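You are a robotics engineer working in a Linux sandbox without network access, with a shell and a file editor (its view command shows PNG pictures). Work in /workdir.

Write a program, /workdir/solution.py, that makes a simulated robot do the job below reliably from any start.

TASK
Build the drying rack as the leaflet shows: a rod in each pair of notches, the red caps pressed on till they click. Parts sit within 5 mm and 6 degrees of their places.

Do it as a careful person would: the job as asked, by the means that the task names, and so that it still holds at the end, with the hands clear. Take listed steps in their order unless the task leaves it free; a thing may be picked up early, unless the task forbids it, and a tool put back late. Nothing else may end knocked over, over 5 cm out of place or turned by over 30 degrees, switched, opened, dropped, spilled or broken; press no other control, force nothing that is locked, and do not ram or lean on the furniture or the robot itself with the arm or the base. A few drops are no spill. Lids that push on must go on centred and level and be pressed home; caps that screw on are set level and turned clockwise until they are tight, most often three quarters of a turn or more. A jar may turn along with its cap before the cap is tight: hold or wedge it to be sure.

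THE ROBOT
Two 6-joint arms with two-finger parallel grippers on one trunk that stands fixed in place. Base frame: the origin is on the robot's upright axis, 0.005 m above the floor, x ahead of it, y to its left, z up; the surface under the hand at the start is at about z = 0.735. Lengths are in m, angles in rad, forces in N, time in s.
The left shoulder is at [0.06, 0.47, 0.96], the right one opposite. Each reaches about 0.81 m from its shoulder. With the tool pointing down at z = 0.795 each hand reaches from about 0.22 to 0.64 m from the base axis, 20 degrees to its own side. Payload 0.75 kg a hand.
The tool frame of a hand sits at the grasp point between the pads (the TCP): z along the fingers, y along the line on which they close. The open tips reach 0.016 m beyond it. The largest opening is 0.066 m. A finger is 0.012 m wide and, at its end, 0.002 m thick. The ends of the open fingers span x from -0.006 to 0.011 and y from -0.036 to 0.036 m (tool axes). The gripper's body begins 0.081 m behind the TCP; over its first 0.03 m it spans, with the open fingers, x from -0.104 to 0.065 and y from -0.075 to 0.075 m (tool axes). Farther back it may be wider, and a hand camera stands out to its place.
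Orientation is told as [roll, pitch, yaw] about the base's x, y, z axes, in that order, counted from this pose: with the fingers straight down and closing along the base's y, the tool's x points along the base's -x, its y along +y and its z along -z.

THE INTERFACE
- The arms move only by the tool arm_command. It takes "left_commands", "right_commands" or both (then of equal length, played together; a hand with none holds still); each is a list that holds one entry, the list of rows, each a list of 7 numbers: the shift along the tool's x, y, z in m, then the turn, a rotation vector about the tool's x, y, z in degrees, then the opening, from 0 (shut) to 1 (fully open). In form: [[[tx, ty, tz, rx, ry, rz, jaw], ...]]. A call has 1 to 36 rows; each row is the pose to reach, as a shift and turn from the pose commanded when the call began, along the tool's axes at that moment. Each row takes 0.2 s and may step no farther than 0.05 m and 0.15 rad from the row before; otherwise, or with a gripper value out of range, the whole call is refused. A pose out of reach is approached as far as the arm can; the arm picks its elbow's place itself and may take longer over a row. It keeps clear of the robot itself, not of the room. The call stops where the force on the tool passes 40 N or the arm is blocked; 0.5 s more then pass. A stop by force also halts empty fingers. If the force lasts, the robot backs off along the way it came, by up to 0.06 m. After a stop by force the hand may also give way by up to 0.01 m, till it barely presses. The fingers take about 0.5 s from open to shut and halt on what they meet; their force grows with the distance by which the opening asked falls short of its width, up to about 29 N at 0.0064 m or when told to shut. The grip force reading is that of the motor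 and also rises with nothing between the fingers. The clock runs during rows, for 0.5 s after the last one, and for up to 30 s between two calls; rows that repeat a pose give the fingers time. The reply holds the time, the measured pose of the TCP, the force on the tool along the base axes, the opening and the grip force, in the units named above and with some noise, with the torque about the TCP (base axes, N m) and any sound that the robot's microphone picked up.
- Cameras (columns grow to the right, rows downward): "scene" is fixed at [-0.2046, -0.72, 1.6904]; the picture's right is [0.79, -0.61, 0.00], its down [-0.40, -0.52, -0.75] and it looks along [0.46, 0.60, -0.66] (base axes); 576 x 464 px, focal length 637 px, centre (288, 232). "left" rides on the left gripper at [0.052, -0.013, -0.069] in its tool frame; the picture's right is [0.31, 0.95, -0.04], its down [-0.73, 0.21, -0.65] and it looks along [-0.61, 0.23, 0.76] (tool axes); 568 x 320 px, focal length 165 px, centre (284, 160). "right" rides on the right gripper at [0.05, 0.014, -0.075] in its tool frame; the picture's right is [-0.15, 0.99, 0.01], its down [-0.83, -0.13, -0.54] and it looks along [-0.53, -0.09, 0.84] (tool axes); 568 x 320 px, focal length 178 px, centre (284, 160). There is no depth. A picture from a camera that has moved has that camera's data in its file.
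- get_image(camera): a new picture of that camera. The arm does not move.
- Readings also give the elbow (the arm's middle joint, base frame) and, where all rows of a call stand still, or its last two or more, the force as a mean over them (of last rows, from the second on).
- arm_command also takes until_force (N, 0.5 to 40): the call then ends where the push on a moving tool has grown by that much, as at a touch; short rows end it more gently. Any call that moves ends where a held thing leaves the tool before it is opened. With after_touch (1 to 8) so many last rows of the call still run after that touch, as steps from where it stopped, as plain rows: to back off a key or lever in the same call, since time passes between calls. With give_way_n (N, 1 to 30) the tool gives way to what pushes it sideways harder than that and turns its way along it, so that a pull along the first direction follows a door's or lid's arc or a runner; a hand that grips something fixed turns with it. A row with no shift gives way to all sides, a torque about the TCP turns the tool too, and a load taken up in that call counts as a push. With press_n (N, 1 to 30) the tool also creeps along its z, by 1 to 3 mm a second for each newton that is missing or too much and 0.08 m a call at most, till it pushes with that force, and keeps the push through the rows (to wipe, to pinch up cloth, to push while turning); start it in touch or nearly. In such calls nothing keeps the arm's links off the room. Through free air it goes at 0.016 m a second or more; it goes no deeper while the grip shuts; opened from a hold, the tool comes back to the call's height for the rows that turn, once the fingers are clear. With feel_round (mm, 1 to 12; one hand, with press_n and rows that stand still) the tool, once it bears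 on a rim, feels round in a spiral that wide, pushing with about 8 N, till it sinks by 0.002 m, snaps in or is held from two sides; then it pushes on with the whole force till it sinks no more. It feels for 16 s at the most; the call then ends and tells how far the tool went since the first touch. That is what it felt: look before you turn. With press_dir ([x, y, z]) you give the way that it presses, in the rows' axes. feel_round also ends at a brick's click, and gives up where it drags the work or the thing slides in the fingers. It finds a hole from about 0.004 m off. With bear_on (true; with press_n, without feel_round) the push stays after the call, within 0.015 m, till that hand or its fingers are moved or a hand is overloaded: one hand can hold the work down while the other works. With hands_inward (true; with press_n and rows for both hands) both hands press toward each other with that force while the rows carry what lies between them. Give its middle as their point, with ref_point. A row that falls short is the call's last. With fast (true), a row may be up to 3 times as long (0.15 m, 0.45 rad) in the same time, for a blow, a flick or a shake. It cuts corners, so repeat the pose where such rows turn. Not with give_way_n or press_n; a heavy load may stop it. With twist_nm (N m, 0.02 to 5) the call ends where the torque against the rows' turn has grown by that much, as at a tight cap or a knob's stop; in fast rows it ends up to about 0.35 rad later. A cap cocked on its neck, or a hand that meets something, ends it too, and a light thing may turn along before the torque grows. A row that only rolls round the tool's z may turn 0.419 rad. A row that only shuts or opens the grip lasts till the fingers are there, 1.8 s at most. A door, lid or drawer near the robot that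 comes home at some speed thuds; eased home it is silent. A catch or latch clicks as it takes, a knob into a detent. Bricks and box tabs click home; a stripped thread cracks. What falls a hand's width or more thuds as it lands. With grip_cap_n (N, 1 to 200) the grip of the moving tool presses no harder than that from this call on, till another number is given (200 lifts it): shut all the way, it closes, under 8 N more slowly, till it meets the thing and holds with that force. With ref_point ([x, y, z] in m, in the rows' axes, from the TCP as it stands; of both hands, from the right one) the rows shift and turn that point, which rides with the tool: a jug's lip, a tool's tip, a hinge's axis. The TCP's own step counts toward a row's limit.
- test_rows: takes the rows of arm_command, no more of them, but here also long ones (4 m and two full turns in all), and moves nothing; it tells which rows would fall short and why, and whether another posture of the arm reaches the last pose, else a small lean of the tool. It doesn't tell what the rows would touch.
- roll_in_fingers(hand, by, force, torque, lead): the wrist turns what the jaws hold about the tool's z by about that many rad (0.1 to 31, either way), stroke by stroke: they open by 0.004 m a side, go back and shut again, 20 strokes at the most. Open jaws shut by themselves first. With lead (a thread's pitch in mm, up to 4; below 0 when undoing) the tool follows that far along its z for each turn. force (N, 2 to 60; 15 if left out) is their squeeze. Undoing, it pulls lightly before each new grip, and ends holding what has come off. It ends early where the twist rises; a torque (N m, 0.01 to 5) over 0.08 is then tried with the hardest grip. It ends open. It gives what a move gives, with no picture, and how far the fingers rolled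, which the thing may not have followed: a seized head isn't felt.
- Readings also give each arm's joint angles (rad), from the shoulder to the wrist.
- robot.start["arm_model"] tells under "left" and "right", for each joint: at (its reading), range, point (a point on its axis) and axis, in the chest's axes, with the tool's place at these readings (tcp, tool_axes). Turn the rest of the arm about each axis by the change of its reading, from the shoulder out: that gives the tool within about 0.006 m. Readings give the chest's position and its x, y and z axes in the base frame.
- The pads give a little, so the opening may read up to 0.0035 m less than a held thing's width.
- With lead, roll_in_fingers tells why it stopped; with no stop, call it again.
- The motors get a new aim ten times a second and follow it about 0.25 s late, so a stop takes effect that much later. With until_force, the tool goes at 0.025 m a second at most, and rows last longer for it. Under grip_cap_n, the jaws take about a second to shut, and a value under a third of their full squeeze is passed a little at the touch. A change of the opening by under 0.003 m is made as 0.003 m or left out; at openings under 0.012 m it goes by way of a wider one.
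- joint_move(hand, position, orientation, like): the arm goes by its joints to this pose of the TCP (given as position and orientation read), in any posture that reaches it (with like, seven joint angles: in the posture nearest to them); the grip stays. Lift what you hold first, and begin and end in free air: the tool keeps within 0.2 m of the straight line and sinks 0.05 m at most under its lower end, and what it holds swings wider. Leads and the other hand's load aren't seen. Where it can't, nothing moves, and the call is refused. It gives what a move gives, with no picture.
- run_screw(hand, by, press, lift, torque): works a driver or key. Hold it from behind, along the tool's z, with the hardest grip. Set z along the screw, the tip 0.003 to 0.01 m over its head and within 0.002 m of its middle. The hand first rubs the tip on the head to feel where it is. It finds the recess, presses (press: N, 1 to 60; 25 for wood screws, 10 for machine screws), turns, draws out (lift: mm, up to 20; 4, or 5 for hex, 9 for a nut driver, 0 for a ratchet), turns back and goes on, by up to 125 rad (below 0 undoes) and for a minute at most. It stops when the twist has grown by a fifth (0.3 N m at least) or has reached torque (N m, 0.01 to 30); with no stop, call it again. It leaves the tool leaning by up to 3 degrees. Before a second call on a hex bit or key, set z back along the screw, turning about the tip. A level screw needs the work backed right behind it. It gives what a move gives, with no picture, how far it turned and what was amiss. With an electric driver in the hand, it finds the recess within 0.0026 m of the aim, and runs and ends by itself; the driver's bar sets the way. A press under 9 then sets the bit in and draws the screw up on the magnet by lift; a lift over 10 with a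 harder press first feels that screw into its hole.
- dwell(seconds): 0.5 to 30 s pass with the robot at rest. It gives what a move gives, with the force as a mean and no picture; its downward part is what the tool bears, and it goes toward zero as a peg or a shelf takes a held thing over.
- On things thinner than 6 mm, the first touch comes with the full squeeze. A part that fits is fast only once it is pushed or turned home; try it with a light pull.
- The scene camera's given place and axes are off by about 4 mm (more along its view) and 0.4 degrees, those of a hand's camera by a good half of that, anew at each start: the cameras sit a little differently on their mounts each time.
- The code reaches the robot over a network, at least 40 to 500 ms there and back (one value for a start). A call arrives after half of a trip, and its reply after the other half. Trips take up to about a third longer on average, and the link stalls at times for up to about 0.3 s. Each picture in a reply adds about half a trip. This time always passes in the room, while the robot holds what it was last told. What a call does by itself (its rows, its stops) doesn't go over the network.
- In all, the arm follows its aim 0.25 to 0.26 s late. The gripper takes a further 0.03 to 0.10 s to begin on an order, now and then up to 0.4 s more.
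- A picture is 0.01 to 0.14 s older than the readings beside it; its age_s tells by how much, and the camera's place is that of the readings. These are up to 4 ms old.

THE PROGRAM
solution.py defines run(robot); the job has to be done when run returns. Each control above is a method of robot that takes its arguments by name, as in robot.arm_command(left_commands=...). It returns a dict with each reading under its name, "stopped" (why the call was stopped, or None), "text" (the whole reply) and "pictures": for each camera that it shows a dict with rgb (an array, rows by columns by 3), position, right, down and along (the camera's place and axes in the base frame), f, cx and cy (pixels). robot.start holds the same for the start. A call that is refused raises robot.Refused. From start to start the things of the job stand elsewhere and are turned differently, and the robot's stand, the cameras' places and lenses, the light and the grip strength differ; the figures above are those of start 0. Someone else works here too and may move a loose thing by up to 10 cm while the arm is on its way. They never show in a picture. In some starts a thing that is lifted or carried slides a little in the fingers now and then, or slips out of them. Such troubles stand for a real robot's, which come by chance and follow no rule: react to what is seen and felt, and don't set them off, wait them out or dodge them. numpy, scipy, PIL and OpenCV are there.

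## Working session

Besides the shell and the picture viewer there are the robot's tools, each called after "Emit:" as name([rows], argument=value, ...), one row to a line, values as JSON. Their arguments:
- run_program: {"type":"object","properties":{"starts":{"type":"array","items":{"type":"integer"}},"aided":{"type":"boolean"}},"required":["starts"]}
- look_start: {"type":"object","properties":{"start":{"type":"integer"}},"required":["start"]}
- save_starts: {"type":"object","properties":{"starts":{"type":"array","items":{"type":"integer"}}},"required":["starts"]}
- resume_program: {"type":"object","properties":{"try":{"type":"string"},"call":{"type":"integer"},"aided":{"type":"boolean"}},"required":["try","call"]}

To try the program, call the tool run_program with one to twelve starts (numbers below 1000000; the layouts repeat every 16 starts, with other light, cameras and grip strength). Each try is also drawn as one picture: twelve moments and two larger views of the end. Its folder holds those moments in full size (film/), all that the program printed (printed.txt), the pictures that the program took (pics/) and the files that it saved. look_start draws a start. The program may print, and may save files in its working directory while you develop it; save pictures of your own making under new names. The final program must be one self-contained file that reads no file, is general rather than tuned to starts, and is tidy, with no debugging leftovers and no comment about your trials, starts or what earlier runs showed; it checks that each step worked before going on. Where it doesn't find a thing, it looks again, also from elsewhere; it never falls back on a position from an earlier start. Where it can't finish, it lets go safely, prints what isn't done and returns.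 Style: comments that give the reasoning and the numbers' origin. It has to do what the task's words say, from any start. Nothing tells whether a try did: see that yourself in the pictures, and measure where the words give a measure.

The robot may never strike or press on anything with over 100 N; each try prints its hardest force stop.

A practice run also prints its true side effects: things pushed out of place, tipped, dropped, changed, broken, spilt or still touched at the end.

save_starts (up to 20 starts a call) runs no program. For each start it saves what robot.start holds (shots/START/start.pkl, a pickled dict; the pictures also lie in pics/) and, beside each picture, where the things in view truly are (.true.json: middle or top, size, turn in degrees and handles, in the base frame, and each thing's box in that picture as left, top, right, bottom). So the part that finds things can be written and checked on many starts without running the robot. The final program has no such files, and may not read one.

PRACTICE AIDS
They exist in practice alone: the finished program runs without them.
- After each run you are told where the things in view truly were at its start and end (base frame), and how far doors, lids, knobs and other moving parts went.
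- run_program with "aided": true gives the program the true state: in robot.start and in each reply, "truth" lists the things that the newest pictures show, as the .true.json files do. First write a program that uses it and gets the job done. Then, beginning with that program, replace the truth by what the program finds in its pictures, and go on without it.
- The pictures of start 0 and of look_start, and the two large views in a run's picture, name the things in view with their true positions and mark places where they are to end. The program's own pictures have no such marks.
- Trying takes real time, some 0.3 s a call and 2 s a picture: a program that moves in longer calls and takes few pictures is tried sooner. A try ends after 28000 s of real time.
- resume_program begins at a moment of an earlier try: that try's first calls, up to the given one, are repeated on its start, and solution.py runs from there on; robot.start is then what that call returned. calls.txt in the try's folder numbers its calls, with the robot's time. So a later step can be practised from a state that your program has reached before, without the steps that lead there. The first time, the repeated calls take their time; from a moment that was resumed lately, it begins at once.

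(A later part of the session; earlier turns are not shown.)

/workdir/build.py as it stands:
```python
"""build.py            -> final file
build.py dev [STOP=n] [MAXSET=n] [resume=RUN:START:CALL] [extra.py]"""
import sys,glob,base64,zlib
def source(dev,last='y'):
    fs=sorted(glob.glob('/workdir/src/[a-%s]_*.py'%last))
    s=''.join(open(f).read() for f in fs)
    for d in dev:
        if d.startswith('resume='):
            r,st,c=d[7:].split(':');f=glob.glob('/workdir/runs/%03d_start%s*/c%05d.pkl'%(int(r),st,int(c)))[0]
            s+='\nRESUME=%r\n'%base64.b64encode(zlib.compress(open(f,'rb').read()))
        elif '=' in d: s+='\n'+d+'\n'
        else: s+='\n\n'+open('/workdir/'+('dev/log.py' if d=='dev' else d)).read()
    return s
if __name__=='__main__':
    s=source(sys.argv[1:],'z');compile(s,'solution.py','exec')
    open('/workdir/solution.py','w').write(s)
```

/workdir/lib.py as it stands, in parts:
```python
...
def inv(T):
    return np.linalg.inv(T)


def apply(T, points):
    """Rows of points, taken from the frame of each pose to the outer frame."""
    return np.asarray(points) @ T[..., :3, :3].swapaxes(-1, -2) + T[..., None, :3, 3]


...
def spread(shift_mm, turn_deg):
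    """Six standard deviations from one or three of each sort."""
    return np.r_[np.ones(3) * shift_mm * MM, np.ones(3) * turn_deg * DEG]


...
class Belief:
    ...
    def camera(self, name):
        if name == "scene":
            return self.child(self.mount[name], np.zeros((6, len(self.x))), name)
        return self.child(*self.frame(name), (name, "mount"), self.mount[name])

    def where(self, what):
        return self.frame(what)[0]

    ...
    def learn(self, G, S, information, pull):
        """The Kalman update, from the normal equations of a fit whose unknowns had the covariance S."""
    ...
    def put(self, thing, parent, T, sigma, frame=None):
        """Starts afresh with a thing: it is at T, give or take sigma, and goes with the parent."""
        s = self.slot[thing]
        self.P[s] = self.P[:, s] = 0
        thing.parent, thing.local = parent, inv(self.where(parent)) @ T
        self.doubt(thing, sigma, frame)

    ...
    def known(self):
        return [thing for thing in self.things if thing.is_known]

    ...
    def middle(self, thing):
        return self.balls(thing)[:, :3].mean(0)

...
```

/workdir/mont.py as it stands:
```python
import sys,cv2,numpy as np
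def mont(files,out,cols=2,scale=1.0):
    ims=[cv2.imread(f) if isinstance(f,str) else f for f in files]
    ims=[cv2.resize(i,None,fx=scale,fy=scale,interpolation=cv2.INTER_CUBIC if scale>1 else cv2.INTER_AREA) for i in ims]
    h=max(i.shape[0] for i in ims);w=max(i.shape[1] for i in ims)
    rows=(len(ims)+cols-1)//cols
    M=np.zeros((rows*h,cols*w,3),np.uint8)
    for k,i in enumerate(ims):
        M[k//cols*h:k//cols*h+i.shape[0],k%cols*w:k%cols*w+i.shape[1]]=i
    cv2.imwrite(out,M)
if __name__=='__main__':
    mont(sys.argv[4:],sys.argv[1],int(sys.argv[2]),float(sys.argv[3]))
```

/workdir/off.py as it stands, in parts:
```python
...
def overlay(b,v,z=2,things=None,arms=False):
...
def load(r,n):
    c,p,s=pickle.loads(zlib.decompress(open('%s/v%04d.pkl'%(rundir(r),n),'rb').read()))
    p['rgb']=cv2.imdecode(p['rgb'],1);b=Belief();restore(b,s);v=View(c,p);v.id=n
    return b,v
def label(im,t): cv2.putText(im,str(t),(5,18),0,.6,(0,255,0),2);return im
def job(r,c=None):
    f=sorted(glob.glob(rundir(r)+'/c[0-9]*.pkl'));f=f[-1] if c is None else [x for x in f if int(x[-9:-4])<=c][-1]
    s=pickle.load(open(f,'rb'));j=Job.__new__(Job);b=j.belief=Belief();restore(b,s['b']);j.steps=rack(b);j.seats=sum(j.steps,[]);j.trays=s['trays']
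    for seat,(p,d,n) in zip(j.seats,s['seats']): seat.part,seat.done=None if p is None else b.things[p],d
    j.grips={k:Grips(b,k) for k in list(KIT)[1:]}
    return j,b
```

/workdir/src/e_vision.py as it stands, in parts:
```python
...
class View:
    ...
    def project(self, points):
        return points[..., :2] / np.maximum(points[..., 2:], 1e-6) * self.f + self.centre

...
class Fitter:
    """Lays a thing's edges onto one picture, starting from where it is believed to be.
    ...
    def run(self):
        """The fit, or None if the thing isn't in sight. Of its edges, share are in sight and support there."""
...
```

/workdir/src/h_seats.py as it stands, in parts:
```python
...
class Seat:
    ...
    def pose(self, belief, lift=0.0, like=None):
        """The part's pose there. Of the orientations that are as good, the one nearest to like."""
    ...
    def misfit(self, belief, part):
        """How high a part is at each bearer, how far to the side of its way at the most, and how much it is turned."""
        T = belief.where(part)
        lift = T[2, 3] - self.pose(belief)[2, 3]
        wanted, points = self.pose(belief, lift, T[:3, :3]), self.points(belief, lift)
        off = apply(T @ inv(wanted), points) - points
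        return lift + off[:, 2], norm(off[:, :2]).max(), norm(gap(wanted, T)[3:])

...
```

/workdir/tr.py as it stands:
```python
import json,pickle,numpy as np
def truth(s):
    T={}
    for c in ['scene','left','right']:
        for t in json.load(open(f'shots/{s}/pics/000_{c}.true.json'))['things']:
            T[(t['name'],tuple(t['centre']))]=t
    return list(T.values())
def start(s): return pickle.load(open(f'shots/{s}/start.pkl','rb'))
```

```bash
cd /workdir && grep -v "step " runs/012_start12/log.txt | tail -32 | cut -c1-220 | head -20; echo; grep -v "step " runs/012_start32/log.txt | tail -42 | cut -c1-220 | head -16
```

```text
[ 132   264]   see v44 left  base0 0.80/172(0.7,0.1) post19 0.75/266(0.5,0.1)
[ 133   264]   see v45 right  base0 0.86/285(0.2,0.0) post19 0.73/248(0.2,0.1)
[ 134   264]   see v46 scene  base0 0.88/798(0.2,0.1) post19 0.64/126(0.3,0.1)
[ 134   264]   measured post19 h [0.5] aside 0.3 turn 0.3 sd [0.5 0.3 0.4] 
[ 134   264] SEAT 3 post [58.4 -12.3 75.5] base [519.7 11.7 738.7] -97.8 scale 0.9976
[ 134   264] SETBACK in travel no free way for the left arm
[ 134   264] STOCK
[ 134   264] SETBACK in travel no free way for the left arm
[ 134   264] STOCK
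[ 134   264] SETBACK in travel no free way for the left arm
[ 134   264] STOCK
[ 134   264] SETBACK in travel no free way for the left arm
[ 134   264] STOCK
[ 134   264] SETBACK in travel no free way for the left arm
[ 134   264] STOCK
[ 134   264] SETBACK in travel no free way for the left arm
[ 134   264] STOCK
[ 134   264] SETBACK in travel no free way for the left arm
[ 134   264] STOCK
[ 134   264] SETBACK in travel no free way for the left arm

[ 211   474]    travel r fit [37.8 -0.0 86.2] q [0.7 0.8 1.6 1.5 1.0 -2.2] off 1.3
[ 212   474]   see v67 scene  base0 0.84/1050(0.4,0.0) post20 0.69/114(0.8,0.4)
[ 213   474]   see v68 right  base0 0.88/534(1.4,0.2) post20 0.85/181(0.6,0.2)
[ 214   482]    travel l vantage [37.1 6.3 91.4] q [-0.6 0.8 1.1 -0.9 1.6 -2.4] off 1.7
[ 215   482]   see v69 left  base0 0.92/464(0.5,0.1) post20 0.80/643(0.4,0.1)
[ 215   482]   measured post20 h [58.0] aside 0.5 turn 0.7 sd [0.4 0.4 0.4] at[ 0  0 50] z[ 0.9 -0.  -0.4] x[-0.4 -0.  -0.9]
[ 218   485]   see v70 left  base0 0.89/424(0.2,0.0) post20 0.81/646(0.6,0.1)
[ 219   485]   see v71 right  base0 0.82/851(0.4,0.1) post20 0.91/180(0.1,0.1)
[ 219   485]   measured post20 h [32.8] aside 0.3 turn 0.2 sd [0.2 0.4 0.3] at[ 0  0 50] z[ 0.9 -0.  -0.4] x[-0.4 -0.  -0.9]
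[ 231   498]   see v72 left  base0 0.91/371(0.0,0.0) post20 0.78/510(0.5,0.3)
[ 232   498]   see v73 right  base0 0.72/1278(0.5,0.2) post20 0.79/69(0.3,0.2)
[ 232   498]   measured post20 h [1.3] aside 0.3 turn 0.2 sd [0.2 0.4 0.5] at[ 0  0 50] z[ 0.9 -0.  -0.3] x[-0.3 -0.  -0.9]
[ 237   505]   see v74 left  base0 0.90/420(0.1,0.0) post20 0.72/547(1.1,0.7)
[ 238   505]   see v75 right  base0 0.73/1223(0.8,0.2) post20 0.76/444(1.4,0.5)
[ 239   505]   see v76 scene  base0 0.80/820(0.1,0.0) post20 0.70/107(0.1,0.0)
[ 239   505]   measured post20 h [0.8] aside 0.2 turn 0.4 sd [0.2 0.3 0.3] 
```

```bash
cd /workdir && grep -E "SEAT|SETBACK|SEEK|TAKE|FORGET|STOCK" runs/012_start3/log.txt | cut -c1-170
```

```text
[  44   101]  SEEK cap False missing 2
[  62   167]  SEEK post False missing 1
[  62   167] SEAT 1 post [58.7 2.2 76.2] base [484.3 -98.5 744.3] -97.0 scale 1.0592
[  62   167]  TAKE right post17 at[ 0  0 57] z[ 0.9 -0.  -0.4] x[-0.4 -0.  -0.9] toolz [0.0 0.4 -0.9]
[ 106   231] SEAT 3 post [55.4 -24.1 76.3] base [484.2 -98.6 744.7] -97.0 scale 1.0592
[ 107   239]  TAKE right post18 at[ 0  0 57] z[ 0.9 -0.  -0.4] x[-0.4 -0.  -0.9] toolz [0.0 0.4 -0.9]
[ 154   312] SEAT 0 post [41.4 4.3 76.3] base [483.9 -98.7 744.8] -97.0 scale 1.0590
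[ 155   324]  TAKE right post19 at[ 0  0 57] z[ 0.9  0.2 -0.4] x[-0.3 -0.1 -0.9] toolz [0.3 0.3 -0.9]
[ 198   392] SEAT 2 post [38.2 -22.0 76.4] base [484.1 -98.8 744.9] -96.8 scale 1.0585
[ 198   392] SETBACK in travel no free way for the left arm
[ 198   392] STOCK
[ 216   453]  SEEK post False missing 1
[ 216   453] SEAT 2 post [38.1 -22.0 76.4] base [483.3 -99.0 745.0] -97.0 scale 1.0577
[ 244   544]  SEEK post True missing 0
[ 244   544] SETBACK in fill a post had to be searched for
[ 244   544] STOCK
[ 246   548] SEAT 2 post [38.1 -21.9 76.4] base [483.0 -98.9 745.3] -97.0 scale 1.0571
[ 246   548]  TAKE right post20 at[ 0  0 57] z[ 0.9 -0.  -0.4] x[-0.4 -0.  -0.9] toolz [0.0 0.4 -0.9]
[ 292   610] SEAT 4 teal rail [49.9 3.3 85.8] base [483.0 -99.2 745.3] -97.0 scale 1.0570
[ 293   616]  TAKE right teal2 at[81  0 11] z[-0.3 -0.  -1. ] x[ 1.  -0.  -0.3] toolz [-0.0 -0.3 -1.0]
[ 308   641]  TAKE left teal2 at[-38   0  12] z[ 0. -1.  0.] x[1. 0. 0.] toolz [0.9 -0.1 -0.5]
[ 308   641] SETBACK in travel no free way for the left arm
[ 308   641] STOCK
[ 310   654] SEAT 4 teal rail [49.9 3.3 85.9] base [483.0 -98.9 745.5] -97.0 scale 1.0571
[ 314   665]  TAKE left teal2 at[ 0  0 12] z[ 0.5 -0.9  0. ] x[ 0.9  0.5 -0. ] toolz [-0.0 -0.8 -0.6]
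[ 372   750] SEAT 5 teal rail [46.7 -23.0 86.0] base [483.1 -99.0 745.6] -97.0 scale 1.0569
[ 373   756]  TAKE right teal1 at[-38   0  11] z[-0.3  0.  -1. ] x[ 1.   0.  -0.3] toolz [-0.0 -0.3 -1.0]
[ 428   835] SEAT 9 rod [54.0 -10.5 88.0] base [483.0 -98.8 745.8] -96.9 scale 1.0570
[ 429   841]  TAKE left rod14 at[0 0 0] z[ 1.  -0.  -0.3] x[ 0.3 -0.   1. ] toolz [0.3 -0.0 -1.0]
[ 483   914] SETBACK in fill the rod isn't home
[ 483   914] STOCK
[ 486   919] SETBACK in travel no free way for the left arm
[ 486   919] STOCK
[ 486   919] SETBACK in travel no free way for the left arm
[ 486   919] STOCK
[ 486   919] SETBACK in travel no free way for the left arm
[ 486   919] STOCK
[ 486   919] SETBACK in travel no free way for the left arm
[ 486   919] STOCK
[ 489   946] SEAT 9 rod [54.0 -10.5 88.0] base [482.9 -98.9 745.9] -97.1 scale 1.0571
```

View /workdir/runs/012_start3/film.png

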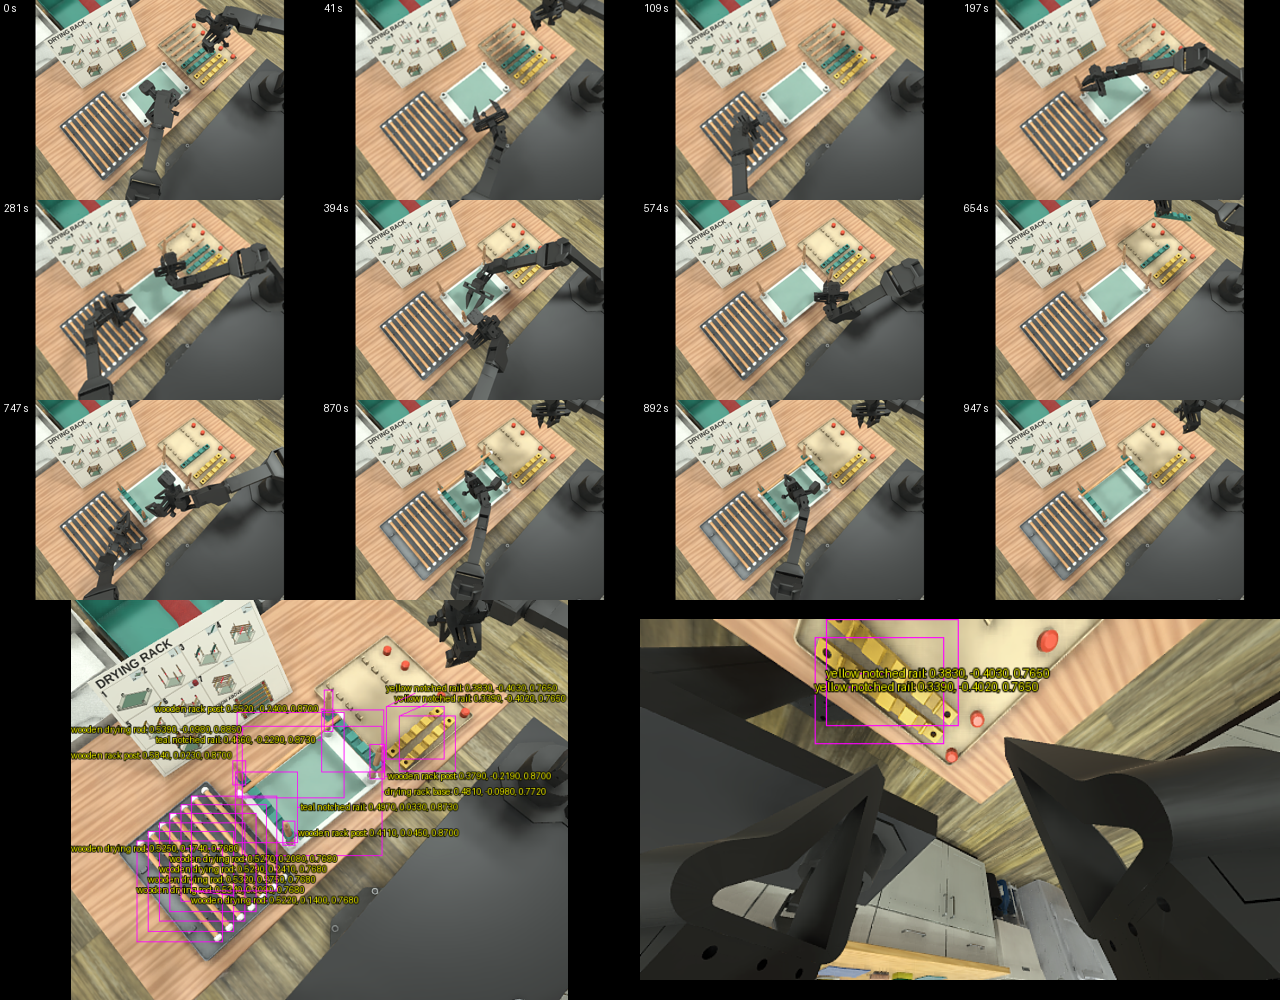

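```bash
cd /workdir && awk '/SEAT 9/{f=1} f' runs/012_start3/log.txt | head -70 | cut -c1-190
```

```text
[ 428   835] SEAT 9 rod [54.0 -10.5 88.0] base [483.0 -98.8 745.8] -96.9 scale 1.0570
[ 429   841]    travel r stand_aside [41.3 -47.2 102.2] q [-0.0 -0.0 1.7 0.0 1.5 0.7] off 2.7
[ 429   841]  TAKE left rod14 at[0 0 0] z[ 1.  -0.  -0.3] x[ 0.3 -0.   1. ] toolz [0.3 -0.0 -1.0]
[ 430   848]    travel l take [52.3 34.2 83.1] q [-0.3 0.5 1.7 0.1 0.7 -0.3] off 0.9
[ 431   848]   see v137 left  rod14 0.73/349(0.4,0.4)
[ 433   852]     step l z53.3 off [3.3 0.5 0.8 -0.3 -0.5 0.2]  F [-3.3 0.9 1.2] o25.8
[ 434   853]     step l z53.5 off [0.2 0.8 0.5 0.2 0.1 -0.3]  F [-1.6 -0.3 0.7] o25.8
[ 435   853]   see v138 left  rod14 0.99/236(0.4,0.2)
[ 436   854]     step l z53.5 off [-0.8 -0.1 0.3 -0.0 0.2 0.0]  F [3.3 -0.7 -0.9] o25.8
[ 437   856]     step l z30.1 off [1.2 -1.6 1.5 -0.2 -0.0 0.0]  F [-3.0 1.7 1.3] o25.8
[ 438   857]     step l z32.4 off [-2.3 0.5 -0.9 0.2 0.0 0.1]  F [-1.0 1.0 -1.2] o25.8
[ 439   858]     step l z31.0 off [-1.0 -1.5 0.6 -0.3 -0.0 -0.2]  F [3.1 -1.3 -1.5] o25.8
[ 440   859]   took o11.2 grip 32.9
[ 441   861]     step l z54.6 off [-0.5 0.6 1.5 0.1 0.2 0.1]  F [0.2 -0.2 -1.9] o11.2
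[ 442   863]     step l z89.7 off [2.6 -0.3 1.4 0.1 0.1 0.1]  F [-1.0 -0.3 -1.7] o11.2
[ 442   863]  FIT left rod14
[ 443   870]    travel l fit [53.1 -10.4 92.0] q [-1.0 1.1 0.8 1.5 0.6 -0.2] off 6.9
[ 444   870]   see v139 scene  base0 0.79/687(0.2,0.0) teal2 0.69/468(0.6,1.0) teal1 0.62/418(0.2,0.4) rod14 0.52/347(4.4,0.3)
[ 445   870]   see v140 left  base0 0.94/325(0.1,0.1) rod14 0.68/100(0.3,0.3)
[ 445   870]   measured rod14 h [41.4 42.4] aside 5.0 turn 0.3 sd [0.8 0.8 1.5 0.8 0.9 1.4] at[-1  0  3] z[ 1.   0.  -0.3] x[ 0.3 -0.   1. ]
[ 446   873]     step l z152.8 off [-1.3 2.2 -2.7 0.3 0.4 -0.2]  F [0.2 0.1 0.3] o11.2
[ 447   874]     step l z146.6 off [-0.2 0.2 3.4 -0.2 -0.2 -0.2]  F [2.4 -4.4 -1.4] o11.2
[ 448   874]   see v141 scene  base0 0.80/657(0.0,0.0) teal2 0.67/462(0.1,0.5) teal1 0.68/477(0.2,0.4) rod14 0.62/338(1.5,0.5)
[ 449   874]   see v142 left  base0 0.96/129(0.1,0.1) rod14 0.88/100(0.2,0.1)
[ 449   874]   measured rod14 h [9.0 7.4] aside 2.7 turn 0.8 sd [0.7 0.7 1.3 0.7 0.8 1.3] at[-1  0  4] z[ 1.   0.  -0.3] x[ 0.3 -0.   1. ]
[ 450   877]     step l z147.4 off [0.1 -0.9 2.7 -0.2 0.0 -0.2]  F [2.3 -4.9 -3.2] o11.2
[ 451   878]     step l z148.9 off [0.2 0.8 -4.6 0.3 0.2 0.2] push 0.0 F [-2.3 2.0 0.6] o11.2
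[ 452   879]     step l z148.1 off [0.1 -0.3 -2.1 -0.1 0.2 -0.0] push 1.0 F [0.1 1.0 1.6] o11.2
[ 453   880]     step l z148.5 off [-0.1 0.2 -0.4 -0.2 0.0 0.0] push 0.0 F [-1.5 2.2 -0.9] o11.2
[ 454   880]   see v143 scene  base0 0.80/672(0.1,0.0) teal2 0.69/464(0.1,0.4) teal1 0.68/475(0.2,0.4) rod14 0.59/334(1.2,0.2)
[ 455   880]   see v144 left  base0 0.95/132(0.3,0.0) rod14 0.84/100(0.2,0.0)
[ 455   880]   measured rod14 h [12.3 11.3] aside 1.8 turn 0.3 sd [0.7 0.7 1.3 0.7 0.8 1.3] at[-1  0  5] z[ 1.   0.  -0.3] x[ 0.3 -0.   1. ]
[ 456   883]     step l z148.4 off [0.1 -0.3 2.2 -0.2 -0.1 0.0] push 0.0 F [0.0 -0.2 -2.0] o11.2
[ 457   883]   see v145 scene  base0 0.79/672(0.0,0.0) teal2 0.70/467(0.1,0.2) teal1 0.67/474(0.1,0.2) rod14 0.58/336(0.2,0.1)
[ 458   883]   see v146 left  base0 0.96/129(0.0,0.0) rod14 0.92/105(0.0,0.0)
[ 458   883]   measured rod14 h [12.1 10.2] aside 1.8 turn 0.5 sd [0.6 0.6 1.3 0.6 0.8 1.2] at[-1  0  5] z[ 1.  -0.  -0.3] x[0.3 0.  1. ]
[ 459   886]     step l z144.2 off [1.4 0.2 1.1 -0.3 0.1 0.0] push 0.0 F [2.2 -4.3 -2.0] o11.2
[ 460   887]     step l z145.9 off [0.9 0.5 -4.7 0.2 0.3 0.1] push 0.0 F [-2.7 3.0 0.6] o11.2
[ 461   888]     step l z146.1 off [-0.2 -0.2 -3.0 0.0 0.2 0.1] push 1.0 F [-2.9 4.1 0.3] o11.2
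[ 462   889]     step l z145.9 off [-0.2 0.2 0.2 -0.1 -0.1 -0.0] push 0.0 F [0.6 -2.0 -2.0] o11.2
[ 463   889]   see v147 scene  base0 0.80/666(0.1,0.0) teal2 0.68/467(0.1,0.2) teal1 0.66/475(0.3,0.2) rod14 0.60/333(0.2,0.1)
[ 464   889]   see v148 left  base0 0.95/128(0.1,0.0) rod14 0.81/105(0.1,0.1)
[ 464   889]   measured rod14 h [8.4 8.8] aside 0.5 turn 0.1 sd [0.7 0.7 1.3 0.7 0.8 1.3] at[-1  0  5] z[ 1.   0.  -0.3] x[ 0.3 -0.   1. ]
[ 465   892]     step l z149.6 off [-0.2 0.1 0.8 -0.3 -0.1 0.1] push 0.0 F [2.2 -5.2 -3.1] o11.2
[ 466   892]   see v149 scene  base0 0.79/667(0.0,0.0) teal2 0.69/466(0.1,0.2) teal1 0.66/473(0.1,0.1) rod14 0.57/340(0.1,0.1)
[ 467   892]   see v150 left  base0 0.95/131(0.0,0.0) rod14 0.85/100(0.1,0.0)
[ 467   892]   measured rod14 h [12.6 12.2] aside 0.7 turn 0.1 sd [0.7 0.6 1.3 0.7 0.8 1.3] at[-1  0  5] z[ 1.   0.  -0.3] x[ 0.3 -0.   1. ]
[ 468   894]     step l z149.8 off [-0.6 -0.1 -3.0 0.1 0.1 -0.1] push 0.0 F [0.2 0.5 -0.3] o11.2
[ 469   895]     step l z146.2 off [-0.5 -0.5 0.6 -0.2 -0.1 -0.2] push 1.0 F [-0.7 1.4 0.6] o11.2
[ 470   897]     step l z142.1 off [-0.4 -0.4 1.1 -0.1 -0.1 -0.1] push 1.0 F [1.1 -0.7 0.4] o11.2
[ 471   898]     step l z140.9 off [-0.5 -0.4 -1.8 0.4 -0.3 -0.2] push 1.0 F [-1.1 1.4 2.3] o11.2
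[ 472   899]     step l z139.8 off [-0.2 0.1 1.1 0.2 -0.1 -0.0] push 0.0 F [-1.5 2.4 0.1] o11.2
[ 473   899]   see v151 scene  base0 0.79/665(0.0,0.0) teal2 0.67/479(0.1,0.2) teal1 0.66/484(0.1,0.1) rod14 0.58/334(0.4,0.2)
[ 474   899]   see v152 left  base0 0.97/129(0.2,0.0) rod14 0.90/100(0.2,0.1)
[ 474   899]   measured rod14 h [0.1 4.1] aside 1.4 turn 1.0 sd [0.7 0.7 1.3 0.7 0.8 1.3] at[-1  0  5] z[ 1.   0.  -0.3] x[ 0.3 -0.   1. ]
[ 475   901]     step l z139.6 off [-0.3 0.2 -0.0 -0.1 0.0 0.0] push 0.0 F [-2.2 1.9 0.8] o11.2
[ 477   904]     step l z143.1 off [-2.5 -0.1 2.4 -0.4 0.1 0.2] push 0.0 F [1.7 -3.6 -1.4] o26.2
[ 478   906]     step l z153.1 off [-1.6 1.2 0.5 -0.4 0.2 0.1] push 0.0 F [2.9 -4.3 -2.1] o26.2
[ 479   906]   see v153 left  base0 1.00/117(0.2,0.1) rod14 0.85/264(0.9,0.9)
[ 480   906]   see v154 scene  base0 0.80/644(0.1,0.0) teal2 0.67/478(0.1,0.1) teal1 0.64/485(0.1,0.1) rod14 0.60/367(0.5,0.1)
[ 481   913]    travel r vantage [48.6 -23.2 97.6] q [0.1 0.4 1.8 1.4 1.2 2.2] off 2.0
[ 483   914]   see v155 right  base0 0.75/553(1.3,0.1) teal2 0.65/282(1.7,0.4) teal1 0.55/500(1.2,0.2) rod14 0.61/513(6.9,0.6)
[ 483   914]   measured rod14 h [1.4 10.0] aside 6.8 turn 1.9 sd [0.4 0.7 0.7 0.3 0.6 0.8] 
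[ 483   914] SETBACK in fill the rod isn't home
[ 483   914] STOCK
[ 484   916]     step l z168.8 off [-0.8 -0.3 4.1 -0.7 -0.1 -0.3] push 0.0 F [-1.6 -0.1 -1.3] o26.2
[ 485   918]     step l z186.4 off [-0.5 -0.9 2.5 -0.3 0.0 -0.1] push 0.0 F [-0.6 -0.2 -1.7] o26.2
[ 486   919]     step l z204.3 off [-0.3 -0.3 2.1 -0.2 0.2 -0.2] push 0.0 F [0.0 -1.4 -1.9] o26.2
[ 486   919] SETBACK in travel no free way for the left arm
[ 486   919] STOCK
```

```bash
cd /workdir && awk '/FIT left teal2/{f=1} /SEAT 5/{f=0} f' runs/012_start3/log.txt | cut -c1-190
```

```text
[ 325   682]  FIT left teal2
[ 326   687]    travel r stand_aside [41.3 -47.2 102.3] q [-0.0 -0.0 1.7 0.0 1.5 0.3] off 0.9
[ 327   693]    travel l fit [49.5 4.1 100.6] q [-0.6 0.5 1.7 -2.3 0.9 -2.2] off 2.2
[ 328   693]   see v110 scene  base0 0.79/892(0.1,0.0) post19 0.57/99(0.2,0.0) post17 0.71/54(0.3,0.4) teal2 0.79/563(0.4,0.9)
[ 329   693]   see v111 left  base0 0.93/448(0.9,0.2) teal2 0.69/587(0.2,0.8)
[ 330   699]    travel r vantage [50.2 -8.0 104.4] q [0.5 0.5 1.2 1.1 1.1 1.5] off 1.4
[ 332   700]   see v112 right  base0 0.90/1122(1.5,0.2) post19 0.68/218(2.6,0.4) post17 0.45/91(1.8,0.2) teal2 0.75/1093(1.5,0.5)
[ 333   704]    travel r vantage [50.1 -4.0 110.3] q [0.5 0.4 1.2 1.1 0.9 2.7] off 1.1
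[ 334   704]   see v113 right  base0 0.81/235(1.4,0.2) post19 0.64/83(1.6,0.2) post17 0.46/263(1.8,0.3) teal2 0.75/924(1.4,0.2)
[ 334   704]   measured teal2 h [133.1 134.1] aside 1.7 turn 0.9 sd [0.5 0.6 0.7 0.4 0.6 0.8] at[ 0  0 12] z[ 0.5 -0.9 -0. ] x[0.9 0.5 0. ]
[ 335   706]     step l z237.3 off [-1.8 0.0 -1.1 -0.0 0.0 -0.1]  F [-0.4 -0.3 0.5] o22.4
[ 336   707]     step l z236.5 off [-1.6 -0.5 -0.3 0.1 0.3 -0.3]  F [2.1 -1.7 -0.5] o22.4
[ 337   708]     step l z235.5 off [-0.1 -0.1 0.7 -0.0 0.0 -0.0]  F [1.5 -1.7 -1.3] o22.4
[ 338   708]   see v114 left  base0 0.89/409(0.4,0.1) teal2 0.70/591(0.8,0.6)
[ 339   708]   see v115 right  base0 0.80/243(0.1,0.0) post19 0.25/61(0.1,0.0) post17 0.51/224(0.2,0.1) teal2 0.76/765(0.5,0.1)
[ 341   718]    travel r vantage [39.9 -0.2 102.0] q [1.1 0.3 1.5 -0.7 0.7 1.5] off 1.9
[ 342   718]   see v116 right  base0 0.91/502(0.8,0.1) post19 0.46/146(0.5,0.2) post17 0.62/222(1.1,0.1) teal2 0.72/736(1.1,0.2)
[ 342   718]   measured teal2 h [109.8 110.2] aside 0.7 turn 0.3 sd [0.3 0.3 0.5 0.3 0.4 0.6] at[ 0  0 12] z[ 0.5 -0.9 -0. ] x[0.9 0.5 0. ]
[ 343   720]     step l z231.8 off [0.4 -0.3 0.6 -0.1 -0.3 0.1] push 0.0 F [-0.2 0.2 -0.1] o22.4
[ 344   721]     step l z228.4 off [0.1 0.5 0.4 -0.0 0.2 -0.2] push 0.0 F [-0.8 0.5 1.3] o22.4
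[ 345   722]     step l z225.2 off [0.2 0.4 0.2 0.0 0.2 -0.1] push 0.0 F [-1.1 0.0 0.2] o22.4
[ 346   723]     step l z221.1 off [0.3 0.6 -0.1 0.0 0.2 0.0] push 0.0 F [-0.4 -0.1 0.9] o22.4
[ 347   724]     step l z211.7 off [0.7 1.0 1.2 0.1 0.2 0.1] push 0.0 F [0.3 0.6 0.7] o22.4
[ 348   725]     step l z207.5 off [0.6 0.9 -0.1 0.1 0.3 0.1] push 0.0 F [-0.7 -0.3 1.2] o22.4
[ 349   726]     step l z203.9 off [0.9 0.8 0.6 0.0 0.2 0.2] push 0.0 F [0.0 0.7 0.6] o22.4
[ 350   727]     step l z199.9 off [0.7 0.8 1.1 -0.0 0.1 0.1] push 0.0 F [-0.6 1.5 0.0] o22.4
[ 351   728]     step l z195.2 off [0.8 0.6 1.1 -0.1 0.1 0.2] push 0.0 F [-1.4 0.7 1.0] o22.4
[ 352   729]     step l z184.9 off [1.2 0.5 2.1 -0.2 -0.2 0.2] push 0.0 F [-2.1 1.7 -1.0] o22.4
[ 353   730]     step l z170.5 off [0.1 0.8 0.4 -0.4 -0.3 0.0] push 0.0 F [-2.5 0.8 -0.1] o22.4
[ 354   732]     step l z155.2 off [-0.2 1.2 1.2 -0.4 -0.3 0.0] push 0.0 F [-2.0 1.9 0.7] o22.4
[ 355   733]     step l z139.8 off [1.1 0.0 1.3 -0.4 -0.3 0.1] push 0.0 F [-2.4 1.4 -0.8] o22.4
[ 356   734]     step l z125.9 off [1.2 -0.2 1.5 -0.4 -0.3 -0.0] push 0.0 F [-1.7 1.2 0.8] o22.4
[ 357   735]     step l z124.9 off [0.0 1.2 -2.1 0.1 0.1 0.2] push 0.0 F [-1.9 1.3 2.8] o22.4
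[ 358   736]     step l z124.7 off [-0.4 0.9 -2.9 0.5 0.1 -0.1] push 1.5 F [-0.8 -0.1 5.5] o22.4
[ 359   737]     step l z124.6 off [0.0 1.1 -2.8 0.6 0.0 0.1] push 3.0 F [-1.6 1.3 8.1] o22.4
[ 360   738]     step l z124.6 off [0.0 0.1 -0.0 0.0 -0.0 0.0] push 0.0 F [-1.0 1.5 2.2] o22.4
[ 361   738]   see v117 left  base0 0.81/438(1.2,0.1) post19 0.86/31(1.0,0.1) post17 0.69/256(1.5,0.4) teal2 0.71/599(0.7,0.5)
[ 362   738]   see v118 right  base0 0.91/428(0.4,0.1) post19 0.71/190(1.5,0.7) post17 0.80/146(0.5,0.2) teal2 0.72/516(0.6,0.4)
[ 362   738]   measured teal2 h [-0.5 0.3] aside 1.2 turn 0.9 sd [0.6 0.5 0.6 0.3 0.5 0.3] at[ 0  0 12] z[ 0.5 -0.9 -0. ] x[0.9 0.5 0. ]
[ 363   740]     step l z125.7 off [0.2 -0.2 -1.0 0.0 0.0 0.0] push 0.0 F [-1.6 0.8 -0.6] o22.4
[ 365   743]     step l z124.1 off [-1.6 0.4 1.9 0.0 0.3 -0.1] push 0.0 F [1.6 -1.8 -3.4] o32.3
[ 366   745]     step l z126.9 off [-1.1 2.8 -0.8 0.2 0.4 -0.0] push 0.0 F [2.2 -2.4 -2.1] o32.3
[ 367   745]   see v119 left  base0 0.52/524(1.9,0.1) post19 0.81/99(1.9,0.2) post17 0.65/244(1.7,0.2) teal2 0.74/882(2.5,1.2)
[ 368   745]   see v120 right  base0 0.91/433(0.4,0.0) post19 0.62/186(4.2,1.6) post17 0.74/166(0.5,0.1) teal2 0.73/573(1.1,0.9)
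[ 369   745]   see v121 scene  base0 0.84/599(0.2,0.0) post19 0.62/73(2.5,0.2) post17 0.59/77(4.7,2.6) teal2 0.69/511(0.2,0.2)
[ 370   749]    travel l vantage [51.1 13.2 90.0] q [-0.4 0.6 1.9 -2.2 1.0 -1.8] off 1.6
[ 372   750]   see v122 left  base0 0.70/489(0.6,0.0) post19 0.70/253(0.8,0.0) post17 0.75/340(2.4,1.2) teal2 0.63/735(0.7,0.1)
[ 372   750]   measured teal2 h [0.4 -0.6] aside 0.7 turn 0.7 sd [0.4 0.5 0.4 0.4 0.8 0.5] 
```

```bash
cd /workdir && cat > t1.py <<'EOF'
from off import *
ims=[]
for n,crop in ((151,1),(154,1),(138,0),(152,0),(155,0),(156,0)):
    b,v=load('12:3',n)
    if n==155 or n==151:
        for t in b.known():
            f=Fitter(b,v,t).run()
            if f and f.support>.42: b.learn(*f.update)
    if v.camera=='scene':
        u=v.project(apply(inv(b.camera('scene')[0]),[b.middle(b.things[14])]))[0];z=5
        im=overlay(b,v,z,[b.things[14]]);x,y=(u*z).astype(int);im=im[y-250:y+250,x-500:x+500]
    else: im=overlay(b,v,1.8,[b.things[14]])[:500]
    ims.append(label(np.ascontiguousarray(im),n))
mont(ims,'tmp/a.png',2)
EOF
OMP_NUM_THREADS=1 python t1.py
```

```text
(no output)
```

View /workdir/tmp/a.png

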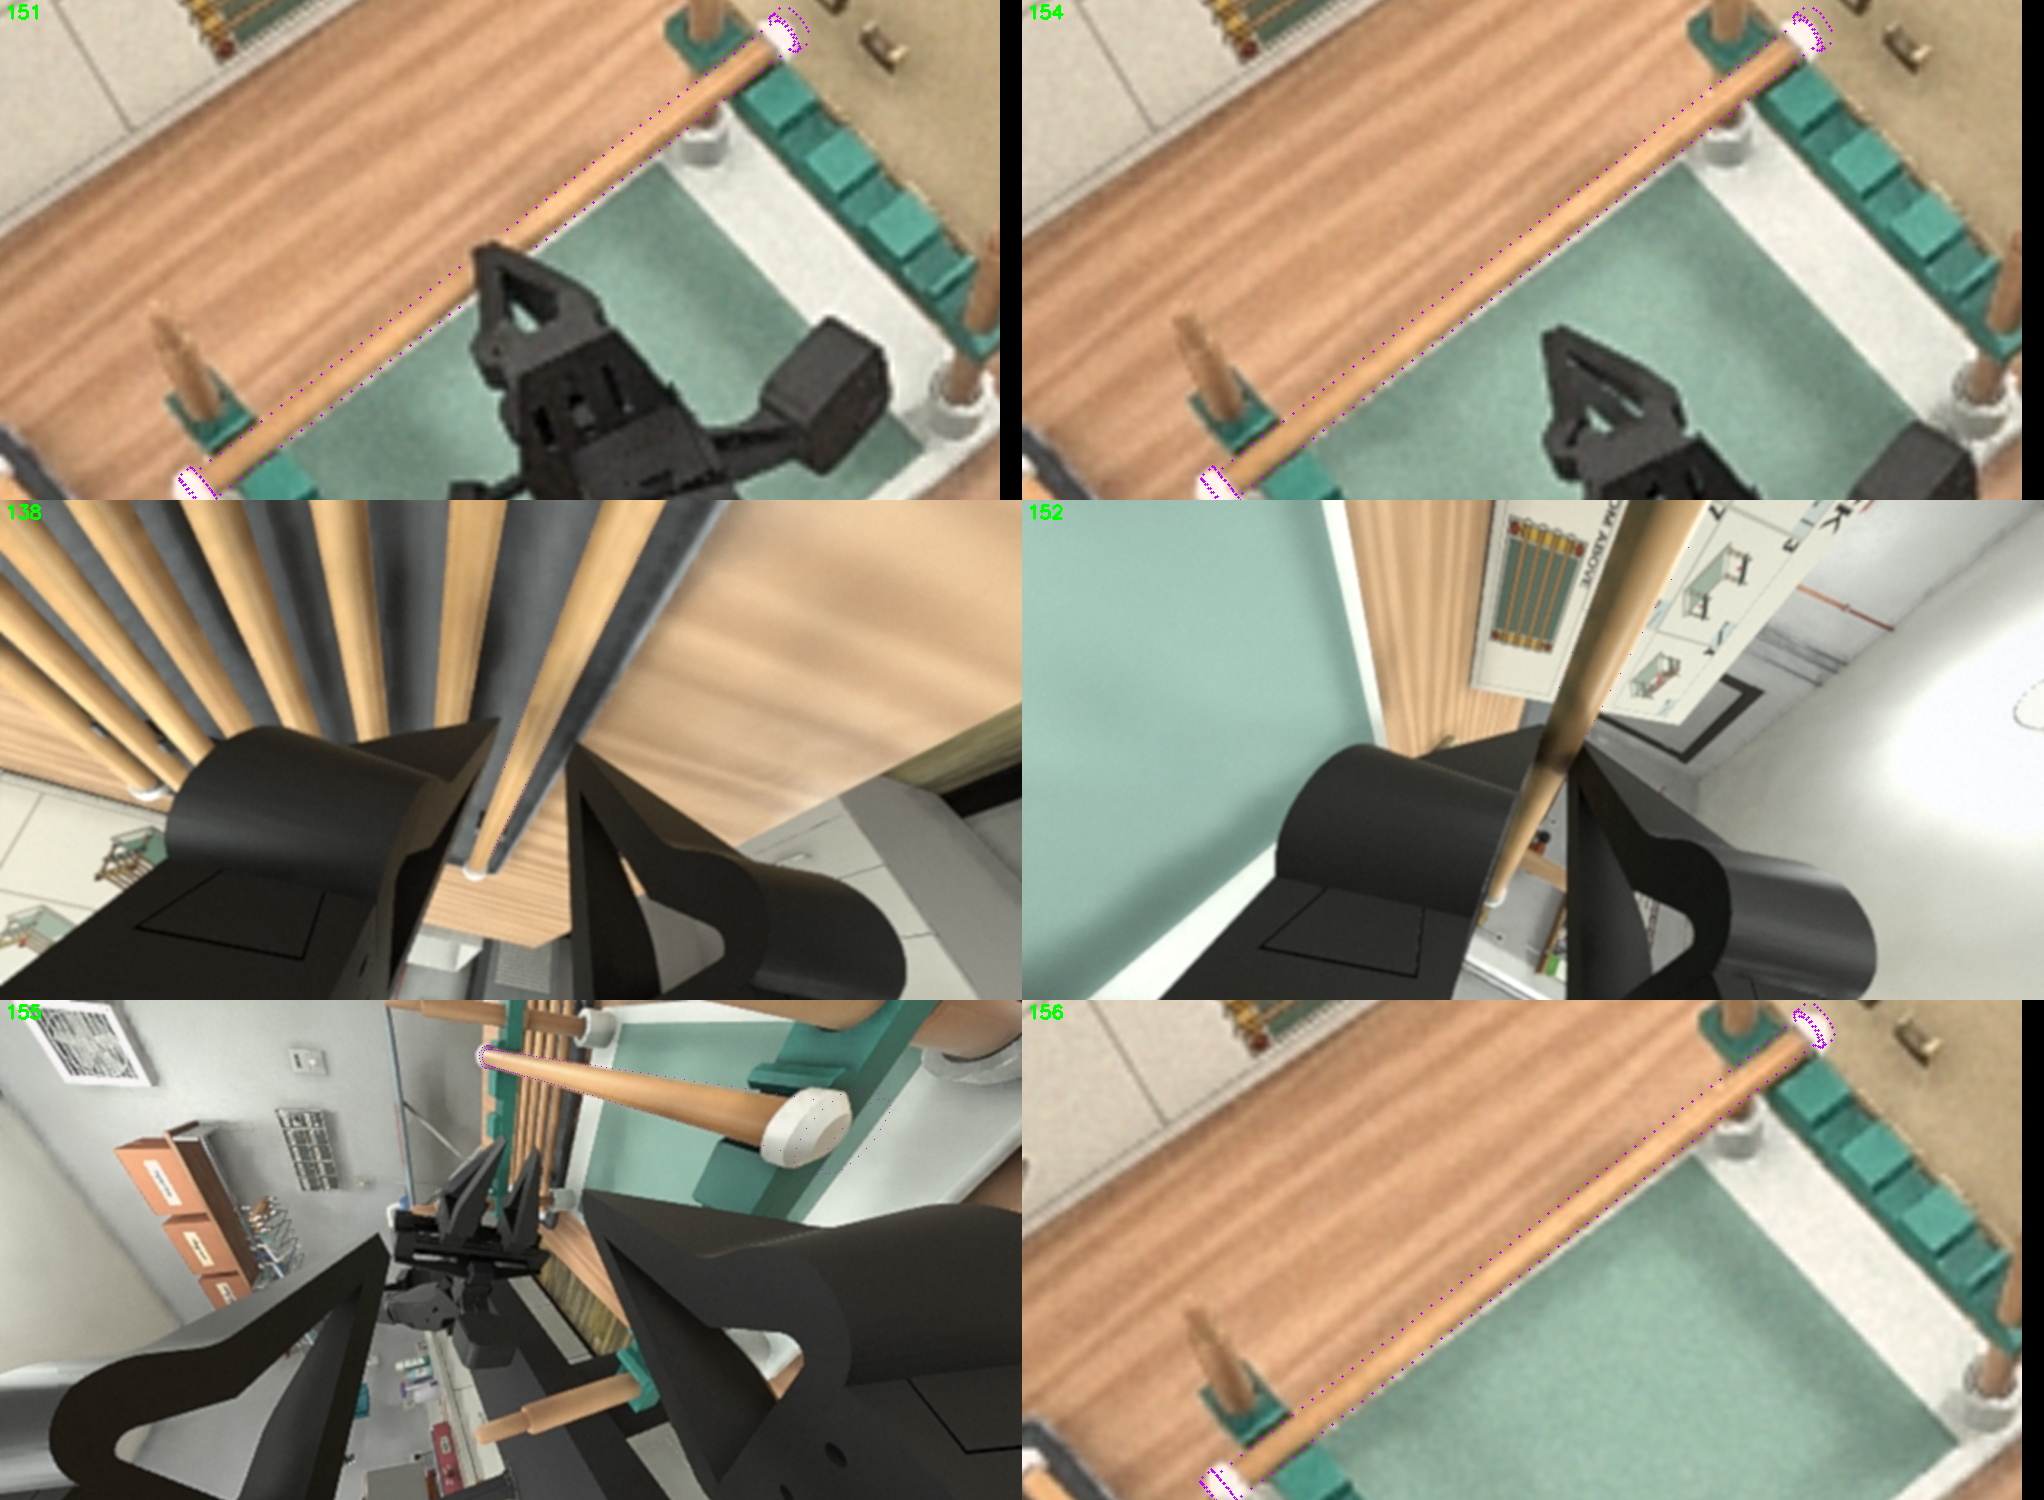

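```bash
cd /workdir && cat > t1.py <<'EOF'
from off import *
ims=[]
j,_=job('12:3')
b,v=load('12:3',155)
seat=j.seats[9]
for s in j.seats:
    if s.part: s.part=b.things[j.belief.things.index(s.part)]
j.seats[0].mates[0][0].part=b.base
r=b.things[14]
for t in [b.base,b.things[1],b.things[2]]:
    f=Fitter(b,v,t).run();print(f.support);b.learn(*f.update)
b.put(r,b.base,seat.pose(b,0,b.where(r)[:3,:3]),spread(3,1))
z=7
ims.append(cv2.resize(v.rgb[:,:,::-1],None,fx=z,fy=z,interpolation=cv2.INTER_CUBIC)[0:130*z,240*z:520*z])
f=Fitter(b,v,r).run();print(f.support);b.learn(*f.update);print(seat.misfit(b,r))
ims.append(overlay(b,v,z,[r,b.things[1],b.things[2]])[0:130*z,240*z:520*z])
mont(ims,'tmp/a.png',1)
print(b.where(r)[:3,3]*1000,b.where(b.things[1])[:3,3]*1000,b.where(b.things[2])[:3,3]*1000, seat.misfit(b,r)[0]*1000)
EOF
OMP_NUM_THREADS=1 python t1.py
```

```text
0.7495143168234281
0.5263682057300199
0.6589539444933822
0.6512417856581866
(array([-0.  ,  0.01]), np.float64(0.007174192128638797), np.float64(0.043627926139178465))
[540.73 -97.89 883.5 ] [ 467.32 -229.09  859.82] [499.28  31.86 859.  ] [-2.52  8.97]
```

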